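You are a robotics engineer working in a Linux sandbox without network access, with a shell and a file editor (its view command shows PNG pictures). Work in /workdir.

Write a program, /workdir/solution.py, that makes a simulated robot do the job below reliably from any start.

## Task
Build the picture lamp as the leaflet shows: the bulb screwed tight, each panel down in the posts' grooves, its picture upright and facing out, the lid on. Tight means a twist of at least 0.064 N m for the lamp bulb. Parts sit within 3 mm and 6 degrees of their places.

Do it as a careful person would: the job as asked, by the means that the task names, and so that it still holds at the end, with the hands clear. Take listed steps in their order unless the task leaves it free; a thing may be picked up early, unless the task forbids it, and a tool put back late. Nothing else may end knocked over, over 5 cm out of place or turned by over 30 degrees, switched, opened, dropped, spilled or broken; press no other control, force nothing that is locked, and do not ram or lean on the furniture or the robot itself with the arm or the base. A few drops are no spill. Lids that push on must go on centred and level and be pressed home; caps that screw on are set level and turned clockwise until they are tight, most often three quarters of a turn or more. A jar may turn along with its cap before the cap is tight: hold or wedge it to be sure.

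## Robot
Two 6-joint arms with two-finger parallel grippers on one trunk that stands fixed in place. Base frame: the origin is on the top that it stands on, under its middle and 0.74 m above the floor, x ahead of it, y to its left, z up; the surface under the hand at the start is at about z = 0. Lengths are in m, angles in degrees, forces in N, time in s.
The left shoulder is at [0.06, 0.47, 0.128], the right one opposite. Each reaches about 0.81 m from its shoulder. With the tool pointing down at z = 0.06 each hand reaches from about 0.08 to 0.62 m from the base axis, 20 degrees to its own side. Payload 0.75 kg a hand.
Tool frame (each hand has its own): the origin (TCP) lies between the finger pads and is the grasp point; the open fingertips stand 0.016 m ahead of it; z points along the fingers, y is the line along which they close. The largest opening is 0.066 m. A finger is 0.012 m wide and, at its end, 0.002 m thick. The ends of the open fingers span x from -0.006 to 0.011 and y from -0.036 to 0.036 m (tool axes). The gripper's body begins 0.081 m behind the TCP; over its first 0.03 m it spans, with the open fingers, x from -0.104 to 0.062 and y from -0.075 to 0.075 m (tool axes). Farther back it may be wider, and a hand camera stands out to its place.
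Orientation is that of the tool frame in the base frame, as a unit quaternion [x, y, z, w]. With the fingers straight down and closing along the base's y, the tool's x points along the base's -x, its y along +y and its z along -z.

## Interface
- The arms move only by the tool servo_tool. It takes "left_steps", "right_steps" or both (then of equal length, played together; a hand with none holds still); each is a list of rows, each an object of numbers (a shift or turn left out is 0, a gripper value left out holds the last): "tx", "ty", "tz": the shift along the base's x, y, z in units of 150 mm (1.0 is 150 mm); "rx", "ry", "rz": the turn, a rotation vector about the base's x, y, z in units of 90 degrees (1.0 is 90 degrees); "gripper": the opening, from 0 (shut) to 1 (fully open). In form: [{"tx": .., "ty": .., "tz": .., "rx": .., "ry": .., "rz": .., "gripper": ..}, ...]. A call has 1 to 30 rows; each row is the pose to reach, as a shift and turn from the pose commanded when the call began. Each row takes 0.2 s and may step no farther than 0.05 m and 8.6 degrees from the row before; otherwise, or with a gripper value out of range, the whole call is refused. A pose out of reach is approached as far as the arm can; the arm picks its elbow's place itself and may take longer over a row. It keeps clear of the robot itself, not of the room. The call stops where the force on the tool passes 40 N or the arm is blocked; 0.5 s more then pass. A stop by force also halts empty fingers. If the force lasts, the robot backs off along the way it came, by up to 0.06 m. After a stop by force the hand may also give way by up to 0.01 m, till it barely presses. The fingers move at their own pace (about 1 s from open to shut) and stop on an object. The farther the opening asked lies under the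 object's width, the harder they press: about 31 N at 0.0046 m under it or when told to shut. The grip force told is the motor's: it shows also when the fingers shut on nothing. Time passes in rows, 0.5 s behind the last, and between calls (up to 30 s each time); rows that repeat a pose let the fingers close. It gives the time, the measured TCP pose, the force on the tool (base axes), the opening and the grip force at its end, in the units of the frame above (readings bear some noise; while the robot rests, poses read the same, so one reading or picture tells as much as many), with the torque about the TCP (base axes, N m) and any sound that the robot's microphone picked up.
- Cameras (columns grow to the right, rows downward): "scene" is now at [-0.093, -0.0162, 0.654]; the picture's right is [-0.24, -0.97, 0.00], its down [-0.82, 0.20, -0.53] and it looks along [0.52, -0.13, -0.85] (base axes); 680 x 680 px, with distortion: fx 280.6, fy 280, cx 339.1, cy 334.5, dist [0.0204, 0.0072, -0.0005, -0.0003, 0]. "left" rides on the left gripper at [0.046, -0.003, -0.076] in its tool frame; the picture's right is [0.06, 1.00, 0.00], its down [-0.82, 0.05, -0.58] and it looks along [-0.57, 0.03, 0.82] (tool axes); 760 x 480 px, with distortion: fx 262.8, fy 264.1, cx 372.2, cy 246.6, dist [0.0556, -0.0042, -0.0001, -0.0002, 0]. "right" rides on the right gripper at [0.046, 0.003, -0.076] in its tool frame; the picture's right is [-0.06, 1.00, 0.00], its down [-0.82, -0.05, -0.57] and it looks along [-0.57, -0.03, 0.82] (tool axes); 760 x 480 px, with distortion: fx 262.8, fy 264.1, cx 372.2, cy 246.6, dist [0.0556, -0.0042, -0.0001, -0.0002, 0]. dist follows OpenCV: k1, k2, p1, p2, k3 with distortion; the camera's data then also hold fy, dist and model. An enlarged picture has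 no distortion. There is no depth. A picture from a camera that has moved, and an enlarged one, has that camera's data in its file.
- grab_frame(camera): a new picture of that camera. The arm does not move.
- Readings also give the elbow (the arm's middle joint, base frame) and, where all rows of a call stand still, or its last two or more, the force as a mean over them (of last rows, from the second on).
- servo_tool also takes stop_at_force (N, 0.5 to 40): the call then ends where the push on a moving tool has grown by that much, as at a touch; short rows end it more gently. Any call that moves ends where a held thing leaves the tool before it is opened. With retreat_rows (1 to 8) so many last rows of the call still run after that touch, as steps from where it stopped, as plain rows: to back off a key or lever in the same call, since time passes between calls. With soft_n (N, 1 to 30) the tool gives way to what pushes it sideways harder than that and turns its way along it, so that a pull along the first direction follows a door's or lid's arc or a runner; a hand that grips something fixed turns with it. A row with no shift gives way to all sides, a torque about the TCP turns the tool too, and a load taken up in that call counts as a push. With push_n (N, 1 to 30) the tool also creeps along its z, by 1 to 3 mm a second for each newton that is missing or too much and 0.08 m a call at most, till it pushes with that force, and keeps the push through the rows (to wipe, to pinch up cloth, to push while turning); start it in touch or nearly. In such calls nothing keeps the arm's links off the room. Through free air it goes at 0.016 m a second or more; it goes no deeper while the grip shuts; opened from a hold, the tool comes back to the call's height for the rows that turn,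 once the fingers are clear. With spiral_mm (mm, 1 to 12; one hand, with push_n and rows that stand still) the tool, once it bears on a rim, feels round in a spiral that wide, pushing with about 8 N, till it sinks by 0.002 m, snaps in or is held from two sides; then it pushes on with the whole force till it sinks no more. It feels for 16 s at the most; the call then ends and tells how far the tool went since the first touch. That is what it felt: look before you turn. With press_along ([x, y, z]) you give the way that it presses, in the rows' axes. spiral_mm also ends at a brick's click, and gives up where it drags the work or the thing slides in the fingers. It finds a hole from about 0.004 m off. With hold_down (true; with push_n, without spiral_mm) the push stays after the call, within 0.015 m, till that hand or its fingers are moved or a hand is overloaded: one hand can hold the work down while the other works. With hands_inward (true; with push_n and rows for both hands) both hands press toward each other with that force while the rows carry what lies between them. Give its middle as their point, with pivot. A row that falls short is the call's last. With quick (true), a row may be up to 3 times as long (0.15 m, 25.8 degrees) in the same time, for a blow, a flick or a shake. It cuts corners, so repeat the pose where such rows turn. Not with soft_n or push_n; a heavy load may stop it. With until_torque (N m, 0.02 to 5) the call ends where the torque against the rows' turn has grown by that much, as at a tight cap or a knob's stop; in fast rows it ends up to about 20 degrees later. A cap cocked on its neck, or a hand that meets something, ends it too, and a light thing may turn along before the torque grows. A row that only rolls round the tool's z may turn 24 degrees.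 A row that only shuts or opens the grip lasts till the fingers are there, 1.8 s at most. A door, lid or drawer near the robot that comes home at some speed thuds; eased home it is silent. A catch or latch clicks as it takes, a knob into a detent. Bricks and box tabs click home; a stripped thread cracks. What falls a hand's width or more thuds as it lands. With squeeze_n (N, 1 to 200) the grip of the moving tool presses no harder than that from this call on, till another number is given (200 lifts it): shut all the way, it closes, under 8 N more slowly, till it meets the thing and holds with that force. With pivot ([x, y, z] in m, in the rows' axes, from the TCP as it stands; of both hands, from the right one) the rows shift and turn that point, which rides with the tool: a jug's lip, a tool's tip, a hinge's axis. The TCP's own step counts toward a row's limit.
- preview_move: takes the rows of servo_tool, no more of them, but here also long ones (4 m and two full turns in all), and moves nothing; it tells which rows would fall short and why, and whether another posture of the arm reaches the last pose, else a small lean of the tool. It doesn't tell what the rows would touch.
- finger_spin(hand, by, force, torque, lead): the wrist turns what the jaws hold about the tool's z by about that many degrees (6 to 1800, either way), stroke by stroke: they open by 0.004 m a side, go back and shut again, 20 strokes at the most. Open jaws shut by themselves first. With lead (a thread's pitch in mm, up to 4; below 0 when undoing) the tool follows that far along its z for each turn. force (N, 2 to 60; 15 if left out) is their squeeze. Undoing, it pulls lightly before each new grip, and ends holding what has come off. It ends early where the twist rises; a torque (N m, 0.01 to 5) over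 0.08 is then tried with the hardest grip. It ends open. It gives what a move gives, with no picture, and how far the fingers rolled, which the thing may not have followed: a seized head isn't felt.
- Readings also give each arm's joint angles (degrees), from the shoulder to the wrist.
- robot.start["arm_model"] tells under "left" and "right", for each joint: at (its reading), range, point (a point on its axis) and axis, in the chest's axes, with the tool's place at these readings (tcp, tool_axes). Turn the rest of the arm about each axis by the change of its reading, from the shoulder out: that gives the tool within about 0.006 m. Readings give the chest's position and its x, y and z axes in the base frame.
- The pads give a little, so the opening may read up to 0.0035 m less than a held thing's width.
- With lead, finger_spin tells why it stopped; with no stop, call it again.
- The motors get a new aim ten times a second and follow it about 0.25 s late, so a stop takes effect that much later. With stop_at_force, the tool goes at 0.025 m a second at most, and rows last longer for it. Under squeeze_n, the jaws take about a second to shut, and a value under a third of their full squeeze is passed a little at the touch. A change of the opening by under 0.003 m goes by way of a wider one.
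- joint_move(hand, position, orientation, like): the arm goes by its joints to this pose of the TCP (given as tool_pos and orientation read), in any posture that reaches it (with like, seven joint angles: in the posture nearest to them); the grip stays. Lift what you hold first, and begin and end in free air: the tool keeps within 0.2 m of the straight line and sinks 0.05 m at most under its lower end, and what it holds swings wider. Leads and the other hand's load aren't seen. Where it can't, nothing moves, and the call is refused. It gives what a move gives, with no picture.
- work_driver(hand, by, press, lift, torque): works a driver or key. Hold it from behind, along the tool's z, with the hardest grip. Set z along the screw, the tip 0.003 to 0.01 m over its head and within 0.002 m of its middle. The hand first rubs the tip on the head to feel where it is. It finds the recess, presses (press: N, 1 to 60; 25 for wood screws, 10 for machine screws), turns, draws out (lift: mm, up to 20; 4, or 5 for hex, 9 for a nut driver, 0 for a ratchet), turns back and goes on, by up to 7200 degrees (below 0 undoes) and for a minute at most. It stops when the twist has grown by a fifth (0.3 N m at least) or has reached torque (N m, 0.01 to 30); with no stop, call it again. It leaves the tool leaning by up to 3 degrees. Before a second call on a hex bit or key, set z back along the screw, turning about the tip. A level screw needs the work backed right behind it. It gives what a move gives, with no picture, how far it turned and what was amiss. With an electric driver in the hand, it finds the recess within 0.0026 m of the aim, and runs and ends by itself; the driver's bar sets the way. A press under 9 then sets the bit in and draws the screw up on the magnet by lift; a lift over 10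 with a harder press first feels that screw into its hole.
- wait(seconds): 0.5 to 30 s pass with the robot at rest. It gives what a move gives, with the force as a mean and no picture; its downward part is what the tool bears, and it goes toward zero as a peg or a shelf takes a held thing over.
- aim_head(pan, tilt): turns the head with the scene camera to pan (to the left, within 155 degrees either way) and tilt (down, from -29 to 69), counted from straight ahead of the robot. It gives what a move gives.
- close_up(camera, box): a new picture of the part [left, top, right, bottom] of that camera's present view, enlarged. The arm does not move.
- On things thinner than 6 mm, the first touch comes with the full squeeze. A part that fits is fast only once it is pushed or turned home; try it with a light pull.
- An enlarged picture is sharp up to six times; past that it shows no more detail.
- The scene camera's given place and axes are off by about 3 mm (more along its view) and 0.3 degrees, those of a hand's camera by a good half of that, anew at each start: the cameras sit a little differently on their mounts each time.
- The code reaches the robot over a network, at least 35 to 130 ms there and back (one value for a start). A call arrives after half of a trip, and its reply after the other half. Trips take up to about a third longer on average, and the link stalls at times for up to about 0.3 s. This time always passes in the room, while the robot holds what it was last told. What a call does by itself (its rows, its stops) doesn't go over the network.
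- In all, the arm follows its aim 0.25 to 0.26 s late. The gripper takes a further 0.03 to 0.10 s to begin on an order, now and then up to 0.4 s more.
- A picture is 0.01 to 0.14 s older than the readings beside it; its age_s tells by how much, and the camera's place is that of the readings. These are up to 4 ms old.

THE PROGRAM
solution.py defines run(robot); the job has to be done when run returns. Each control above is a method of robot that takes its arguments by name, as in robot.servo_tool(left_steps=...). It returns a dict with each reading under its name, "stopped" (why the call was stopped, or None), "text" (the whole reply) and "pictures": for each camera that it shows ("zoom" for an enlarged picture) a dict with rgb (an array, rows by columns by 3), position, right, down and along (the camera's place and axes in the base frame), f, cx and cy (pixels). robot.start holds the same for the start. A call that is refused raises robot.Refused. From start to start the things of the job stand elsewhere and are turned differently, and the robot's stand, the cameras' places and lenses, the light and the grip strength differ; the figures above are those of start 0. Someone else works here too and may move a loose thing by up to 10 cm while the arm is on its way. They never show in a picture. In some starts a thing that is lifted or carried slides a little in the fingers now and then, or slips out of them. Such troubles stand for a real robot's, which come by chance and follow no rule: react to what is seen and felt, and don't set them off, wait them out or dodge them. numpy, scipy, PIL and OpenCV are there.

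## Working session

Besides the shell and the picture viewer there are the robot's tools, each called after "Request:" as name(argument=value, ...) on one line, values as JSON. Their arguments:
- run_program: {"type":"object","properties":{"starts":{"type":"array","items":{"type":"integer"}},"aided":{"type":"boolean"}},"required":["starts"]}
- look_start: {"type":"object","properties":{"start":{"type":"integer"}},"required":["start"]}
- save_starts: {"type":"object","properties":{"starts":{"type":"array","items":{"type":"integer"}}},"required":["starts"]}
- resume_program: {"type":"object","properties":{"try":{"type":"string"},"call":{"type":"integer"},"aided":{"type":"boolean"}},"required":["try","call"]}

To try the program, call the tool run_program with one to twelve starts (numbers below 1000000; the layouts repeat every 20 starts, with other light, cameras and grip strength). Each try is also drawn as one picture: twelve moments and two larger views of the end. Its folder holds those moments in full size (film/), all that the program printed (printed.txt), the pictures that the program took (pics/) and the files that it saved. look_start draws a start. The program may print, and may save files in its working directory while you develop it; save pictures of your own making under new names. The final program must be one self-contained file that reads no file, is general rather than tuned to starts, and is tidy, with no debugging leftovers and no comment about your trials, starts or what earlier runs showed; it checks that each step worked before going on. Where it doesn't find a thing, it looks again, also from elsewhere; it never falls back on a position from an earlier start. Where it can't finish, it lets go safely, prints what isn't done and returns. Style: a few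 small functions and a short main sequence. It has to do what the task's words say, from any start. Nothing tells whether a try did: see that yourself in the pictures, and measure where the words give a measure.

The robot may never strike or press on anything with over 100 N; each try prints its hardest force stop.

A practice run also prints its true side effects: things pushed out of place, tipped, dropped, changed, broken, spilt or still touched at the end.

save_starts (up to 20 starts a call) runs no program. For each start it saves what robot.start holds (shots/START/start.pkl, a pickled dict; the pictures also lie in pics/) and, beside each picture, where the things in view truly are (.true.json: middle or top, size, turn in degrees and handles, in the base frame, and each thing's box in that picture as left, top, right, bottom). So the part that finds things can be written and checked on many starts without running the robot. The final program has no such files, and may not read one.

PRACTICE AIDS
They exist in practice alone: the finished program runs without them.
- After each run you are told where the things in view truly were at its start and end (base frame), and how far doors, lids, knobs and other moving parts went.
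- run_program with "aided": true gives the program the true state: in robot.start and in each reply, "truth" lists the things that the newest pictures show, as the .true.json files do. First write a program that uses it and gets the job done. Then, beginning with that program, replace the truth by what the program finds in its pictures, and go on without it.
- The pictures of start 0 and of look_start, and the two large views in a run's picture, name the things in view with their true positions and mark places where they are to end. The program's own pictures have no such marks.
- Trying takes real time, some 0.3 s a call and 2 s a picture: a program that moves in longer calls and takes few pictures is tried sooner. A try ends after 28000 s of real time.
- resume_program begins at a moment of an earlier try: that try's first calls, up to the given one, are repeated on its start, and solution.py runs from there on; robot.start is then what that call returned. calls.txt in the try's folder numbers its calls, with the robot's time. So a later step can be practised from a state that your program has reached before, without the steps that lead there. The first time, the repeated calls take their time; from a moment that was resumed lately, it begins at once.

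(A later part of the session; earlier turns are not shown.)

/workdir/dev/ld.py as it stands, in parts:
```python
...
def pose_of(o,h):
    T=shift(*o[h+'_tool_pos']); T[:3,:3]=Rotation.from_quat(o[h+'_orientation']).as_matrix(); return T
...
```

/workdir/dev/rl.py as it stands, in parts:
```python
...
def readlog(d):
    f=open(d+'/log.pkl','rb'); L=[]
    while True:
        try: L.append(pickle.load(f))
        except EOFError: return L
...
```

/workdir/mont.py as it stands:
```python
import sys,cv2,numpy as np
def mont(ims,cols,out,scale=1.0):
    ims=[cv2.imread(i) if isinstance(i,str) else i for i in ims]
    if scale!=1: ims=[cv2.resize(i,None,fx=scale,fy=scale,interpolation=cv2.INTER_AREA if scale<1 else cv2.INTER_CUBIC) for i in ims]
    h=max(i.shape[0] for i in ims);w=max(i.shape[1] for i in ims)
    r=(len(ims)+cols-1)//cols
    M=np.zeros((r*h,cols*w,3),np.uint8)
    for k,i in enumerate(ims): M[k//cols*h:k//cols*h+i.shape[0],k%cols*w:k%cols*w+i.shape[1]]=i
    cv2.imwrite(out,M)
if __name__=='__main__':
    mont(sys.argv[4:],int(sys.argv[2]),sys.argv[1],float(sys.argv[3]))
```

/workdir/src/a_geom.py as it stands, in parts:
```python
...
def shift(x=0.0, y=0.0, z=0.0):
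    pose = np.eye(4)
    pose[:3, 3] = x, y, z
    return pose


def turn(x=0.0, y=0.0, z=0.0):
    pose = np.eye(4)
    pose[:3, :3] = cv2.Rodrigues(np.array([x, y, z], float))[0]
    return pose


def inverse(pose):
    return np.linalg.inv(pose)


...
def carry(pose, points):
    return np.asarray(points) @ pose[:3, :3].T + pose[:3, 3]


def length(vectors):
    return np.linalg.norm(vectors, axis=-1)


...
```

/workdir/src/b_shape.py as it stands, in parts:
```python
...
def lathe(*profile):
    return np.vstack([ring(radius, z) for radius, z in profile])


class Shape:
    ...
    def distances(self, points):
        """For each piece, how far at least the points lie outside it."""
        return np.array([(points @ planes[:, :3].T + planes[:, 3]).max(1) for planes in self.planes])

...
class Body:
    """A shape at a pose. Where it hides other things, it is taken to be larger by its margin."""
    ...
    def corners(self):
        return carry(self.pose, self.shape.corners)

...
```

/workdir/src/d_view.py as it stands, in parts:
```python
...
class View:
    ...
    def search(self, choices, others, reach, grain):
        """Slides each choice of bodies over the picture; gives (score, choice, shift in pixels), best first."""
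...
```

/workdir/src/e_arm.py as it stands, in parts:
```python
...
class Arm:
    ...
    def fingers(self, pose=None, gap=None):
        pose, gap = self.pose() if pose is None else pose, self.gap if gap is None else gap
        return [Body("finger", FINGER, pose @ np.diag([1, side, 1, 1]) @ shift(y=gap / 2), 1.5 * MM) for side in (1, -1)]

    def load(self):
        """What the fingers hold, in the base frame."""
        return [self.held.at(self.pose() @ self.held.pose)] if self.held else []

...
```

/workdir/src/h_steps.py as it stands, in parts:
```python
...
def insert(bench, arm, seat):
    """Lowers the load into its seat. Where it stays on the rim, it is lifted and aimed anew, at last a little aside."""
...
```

View /workdir/v/a.png

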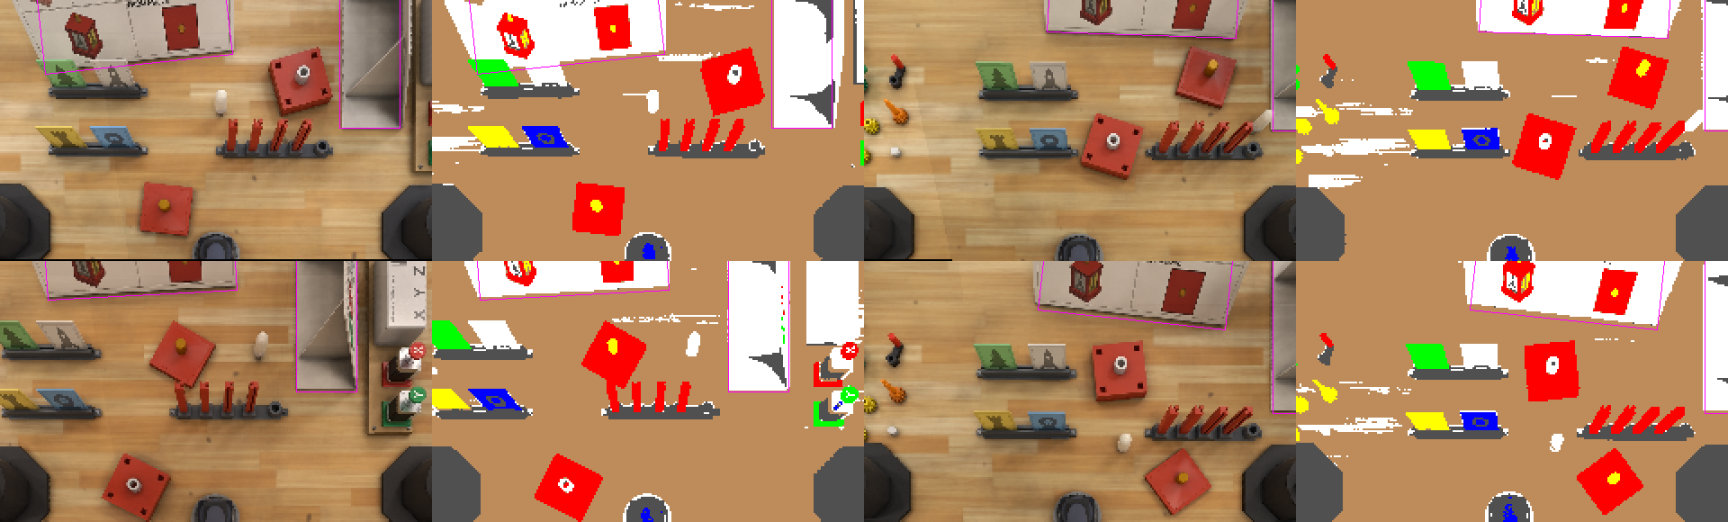

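View /workdir/v/b.png

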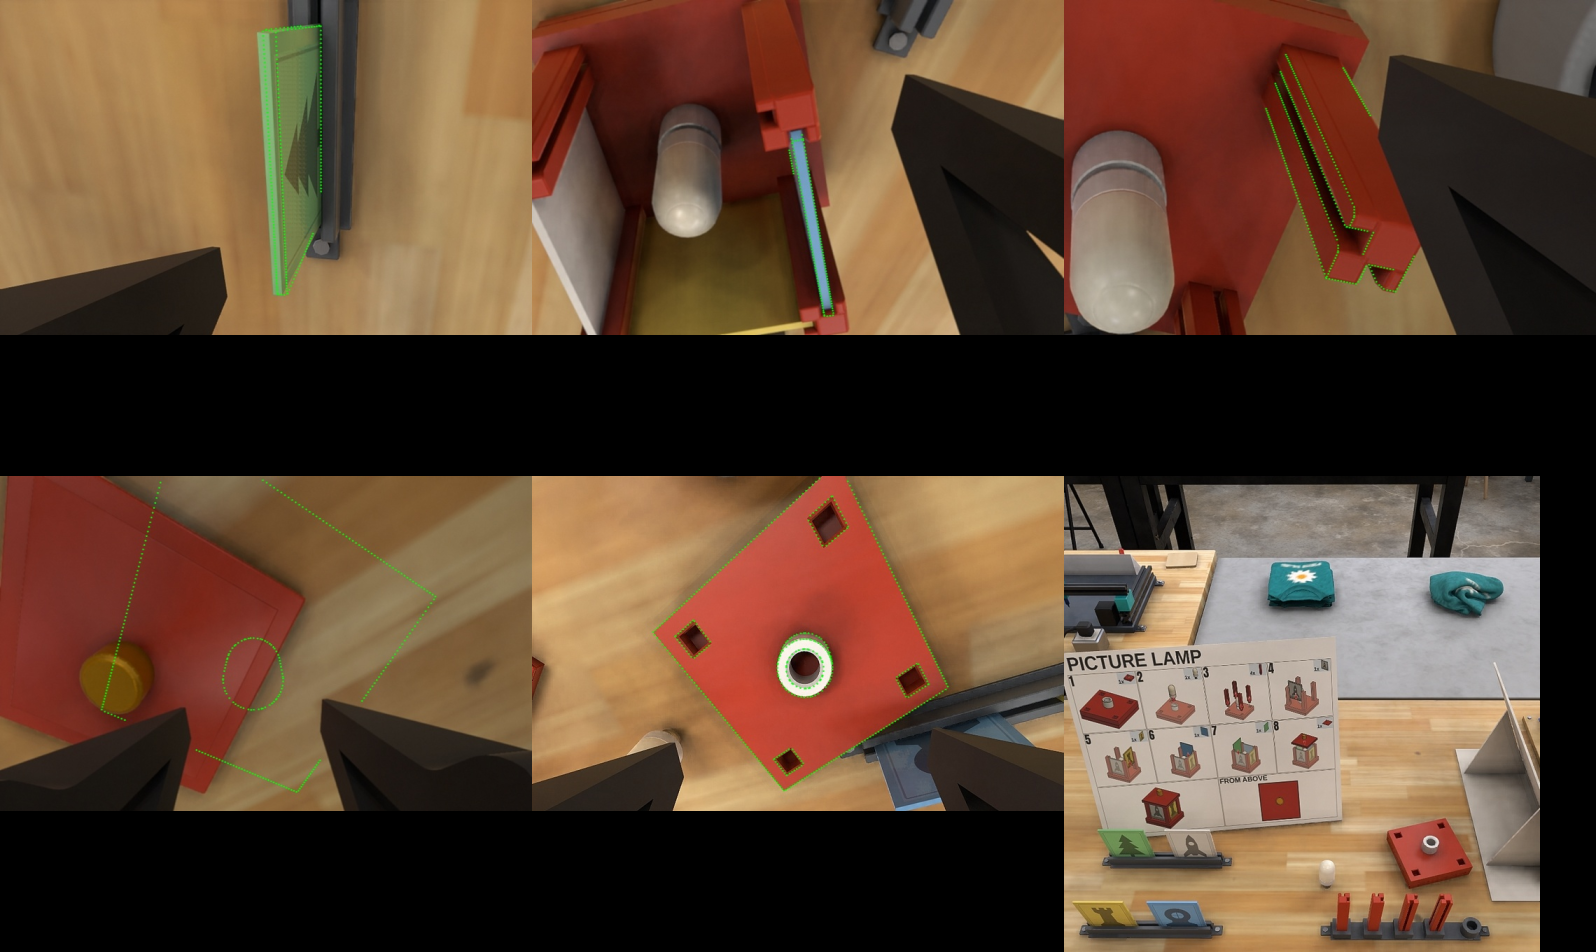

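```bash
cd /workdir; cat > t2.py <<'E'
import sys,re; sys.path.insert(0,'dev')
from ld import *
for d in sorted(glob.glob('runs/02[12]*')):
    V=np.array([[float(x) for x in re.search(r'\[(.*?)\]',l).group(1).split()] for l in open(d+'/dev.txt') if ' twist ' in l])
    L=readlog(d); g=max(o.get('right_finger_force',0) for _,_,_,o,_ in L)
    cl=min((Body('p',PALM,np.eye(4)).shape.distances(carry(inverse(pose_of(o,h)),TRUNK.corners())).min(),i) for i,_,_,o,_ in L if 'left_tool_pos' in o for h in('left','right'))
    if len(V): print(d[-2:],'deg',min(len(V),12)*78+max(0,len(V)-12)*12,'med %.0f max %.0f'%(np.median(V[:,0]),V[:-4,0].max()),V[-4:,0].round(),'grip',g,'pole %.0f'%(cl[0]*1e3))
I=[]
for d in sorted(glob.glob('shots/*')):
    S=pickle.load(open(d+'/start.pkl','rb'))
F=sorted(glob.glob('runs/022*/leaflet.jpg'))
mont([cv2.imread(f)[190:500,:520] for f in F],4,'v/a.png',.85)
E
OMP_NUM_THREADS=1 python t2.py
```

```text
21 deg 1116 med 101 max 133 [ 78. 117. 232. 350.] grip 23.9 pole 22
22 deg 1116 med 81 max 113 [117. 122. 212. 272.] grip 21.7 pole 21
24 deg 1104 med 84 max 137 [ 90. 164. 233. 309.] grip 21.9 pole 20
25 deg 1104 med 108 max 140 [103. 143. 230. 374.] grip 33.8 pole 8
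26 deg 1116 med 104 max 153 [ 87. 145. 238. 350.] grip 30.9 pole -6
27 deg 1116 med 109 max 142 [ 93.  57. 154. 276.] grip 25.8 pole 16
28 deg 1104 med 85 max 168 [ 51. 113. 138. 385.] grip 33.8 pole 33
29 deg 1104 med 83 max 165 [ 93. 119. 139. 369.] grip 23.8 pole 15
30 deg 1116 med 94 max 134 [106. 162. 154. 272.] grip 22.7 pole 11
31 deg 1104 med 89 max 128 [ 76. 159. 137. 343.] grip 34.0 pole 32
32 deg 1104 med 104 max 155 [110. 199. 173. 304.] grip 22.6 pole -3
33 deg 1104 med 83 max 169 [ 53. 119. 122. 342.] grip 33.6 pole 9
34 deg 1116 med 94 max 158 [ 58. 153. 239. 403.] grip 33.7 pole 31
35 deg 1116 med 83 max 138 [ 61.  90. 174. 357.] grip 31.7 pole 30
36 deg 1116 med 84 max 123 [112. 144. 212. 378.] grip 23.6 pole 14
37 deg 1104 med 78 max 115 [ 85. 134. 165. 358.] grip 33.7 pole 15
39 deg 1116 med 60 max 134 [ 75. 131. 148. 228.] grip 21.7 pole 21
43 deg 1104 med 79 max 152 [ 51.  62. 181. 288.] grip 28.8 pole 5
```

View /workdir/v/a.png

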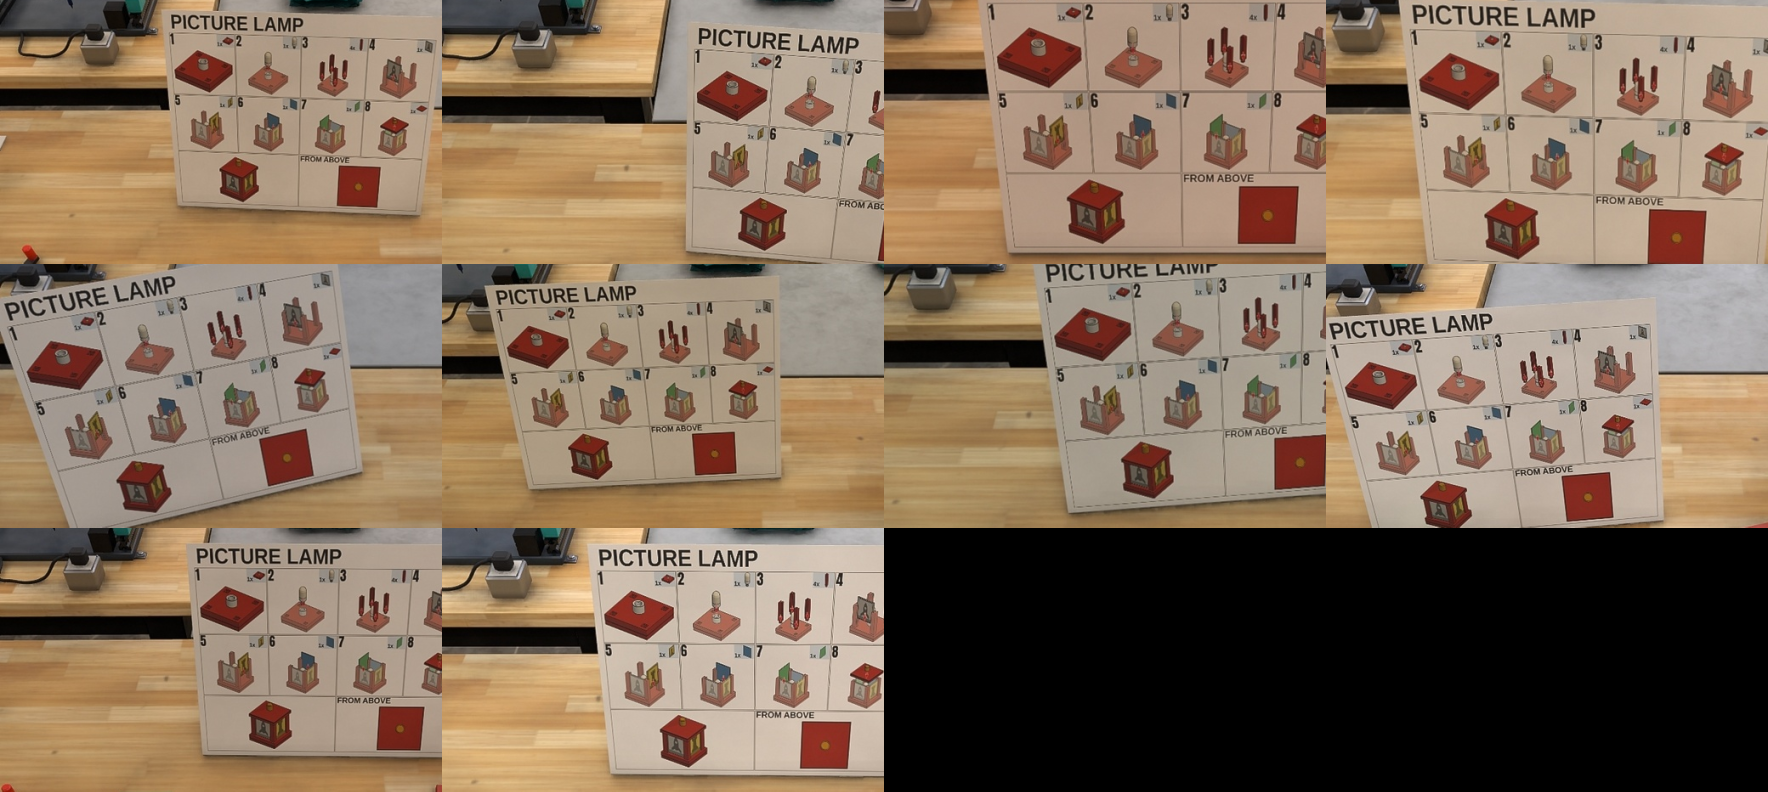

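```bash
cd /workdir; cat > clr.py <<'E'
import sys,re; sys.path.insert(0,'dev')
from ld import *
POLE=lathe(*((22,z) for z in range(30,500,10)))*MM
def card(t):
    a,b,h=t['size']; u=np.linspace(-a/2,a/2,40); P=[[x,s*b/2*(1-f),h*f] for x in u for f in np.linspace(0,1,14) for s in(1,-1)]
    return carry(shift(*t['centre'][:2])@turn(z=t['yaw']*DEG),P)
for d in sorted(glob.glob('runs/'+sys.argv[1]+'*')):
    L=readlog(d); last=L[0][3]; res=collections.defaultdict(list)
    st=[(int(l.split()[0]),l.split()[2]) for l in open(d+'/dev.txt') if 'STEP' in l]
    T={t['name']:t for f in glob.glob('shots/%d/pics/*.true.json'%(int(d.split('start')[1])%20)) for t in json.load(open(f))['things']}
    C={'pole':POLE,**{n[:4]:card(T[n]) for n in('leaflet','wiring chart') if n in T}}
    for i,n,kw,o,_ in L:
        for h in('left','right'):
            for k,r in enumerate(kw.get(h+'_steps',[])):
                if k%2: continue
                p=pose_of(last,h); s=np.array([r[x] for x in ROW_KEYS])*ROW_UNITS; q=turn(*s[3:])@p; q[:3,3]=p[:3,3]+s[:3]
                B=[Body('p',PALM,q)]+Arm.fingers(None,q,last[h+'_finger_gap'])
                for c,P in C.items():
                    P=P[length(P-q[:3,3])<.25]
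                    if len(P): res[c].append((round(1e3*min(b.shape.distances(carry(inverse(b.pose),P)).min() for b in B)),i,'%s%d/%d'%(h[0],k,len(kw[h+'_steps'])),'s'+[x for c0,x in st if c0<i][-1]))
        if 'left_tool_pos' in o: last=o
    print(d.split('start')[1],*[' '.join(map(str,(c,*min(r))))+' |' for c,r in res.items()])
E
OMP_NUM_THREADS=1 python clr.py '02[12]'
```

```text
21 wiri 57 378 r4/9 s12 | leaf 70 23 r4/9 s1 | pole 19 362 l2/7 s11 |
22 pole 17 198 r2/23 s5 | wiri 62 232 r6/9 s7 | leaf 34 378 r6/9 s12 |
24 pole 20 188 r8/11 s5 | wiri 47 51 r6/9 s2 | leaf 67 51 r6/9 s2 |
25 pole 8 360 l2/6 s11 |
26 pole -10 389 l0/10 s12 | wiri 36 50 r6/9 s2 | leaf 74 352 l4/9 s11 |
27 wiri 65 250 r6/9 s7 | leaf 33 369 l4/9 s11 | pole 15 383 l2/6 s11 |
28 leaf 67 23 l4/9 s1 | pole 32 191 r0/11 s5 | wiri 50 51 r6/9 s2 |
29 wiri 60 388 r6/26 s12 | leaf 42 392 r4/9 s12 | pole 12 205 r10/12 s5 |
30 pole 10 21 l0/7 s1 | wiri 23 53 r6/9 s2 | leaf 85 268 l6/9 s8 |
31 pole 23 332 l4/27 s10 | wiri 67 232 r4/9 s7 | leaf 67 369 r6/9 s12 |
32 wiri 71 229 r6/9 s7 | leaf 66 22 r4/9 s1 | pole -8 61 r6/26 s2 |
33 pole 6 187 r10/14 s5 | wiri 69 236 r6/9 s7 | leaf 40 401 r8/9 s12 |
34 wiri 43 375 r6/9 s12 | leaf 46 24 r6/9 s1 | pole 27 198 r2/23 s5 |
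35 wiri 43 375 r6/9 s12 | leaf 34 348 l8/9 s11 | pole 27 217 r28/30 s6 |
36 pole 13 219 r8/11 s6 | leaf 32 50 r6/9 s2 |
37 wiri 55 44 r6/9 s2 | leaf 51 25 r6/9 s1 | pole 13 182 r6/11 s5 |
38 wiri 22 12 r4/12 s1 | leaf 137 14 l0/1 s1 |
39 wiri 61 236 r6/9 s7 | leaf 48 23 r6/9 s1 | pole 20 200 r0/5 s5 |
43 pole 2 213 r26/27 s6 | wiri 76 209 r6/9 s6 | leaf -4 258 r0/6 s6 |
```

```bash
cd /workdir; sed -i 's#P=\[\[x,s\*b/2\*(1-f),h\*f\] for x in u for f in np.linspace(0,1,14) for s in(1,-1)\]#P=[[x,b*(f-.5),h*f] for x in u for f in np.linspace(0,1,20)]#' clr.py; OMP_NUM_THREADS=1 python clr.py '02[12]' | sed -E 's/pole[^|]*\|//'
```

```text
21 wiri 31 223 r10/13 s7 | leaf 73 23 r6/9 s1 | 
22  wiri 35 234 r0/5 s7 | leaf 45 379 r0/2 s12 |
24  wiri 26 51 r0/9 s2 | leaf 74 51 r6/9 s2 |
25 
26  wiri 4 52 r4/5 s2 | leaf 82 379 l6/9 s12 |
27 wiri 36 246 r12/15 s7 | leaf 54 22 r4/9 s1 | 
28 leaf 78 23 l6/9 s1 |  wiri 27 51 r0/9 s2 |
29 wiri 39 249 r0/5 s7 | leaf 54 392 r6/9 s12 | 
30  wiri -9 56 r0/6 s2 | leaf 94 268 l6/9 s8 |
31  wiri 33 228 r10/13 s7 | leaf 69 369 r6/9 s12 |
32 wiri 42 229 r0/9 s7 | leaf 68 22 r6/9 s1 | 
33  wiri 36 232 r10/14 s7 | leaf 47 401 r6/9 s12 |
34 wiri 17 373 r2/9 s12 | leaf 56 24 r4/9 s1 | 
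35 wiri 21 378 r2/6 s12 | leaf 58 348 l8/9 s11 | 
36  leaf 49 50 r6/9 s2 |
37 wiri 30 42 r0/9 s2 | leaf 59 25 r6/9 s1 | 
38 wiri 0 12 r10/12 s1 |
39 wiri 28 232 r10/13 s7 | leaf 58 23 r6/9 s1 | 
43  wiri 39 205 r28/29 s6 | leaf 36 258 r0/6 s6 |
```

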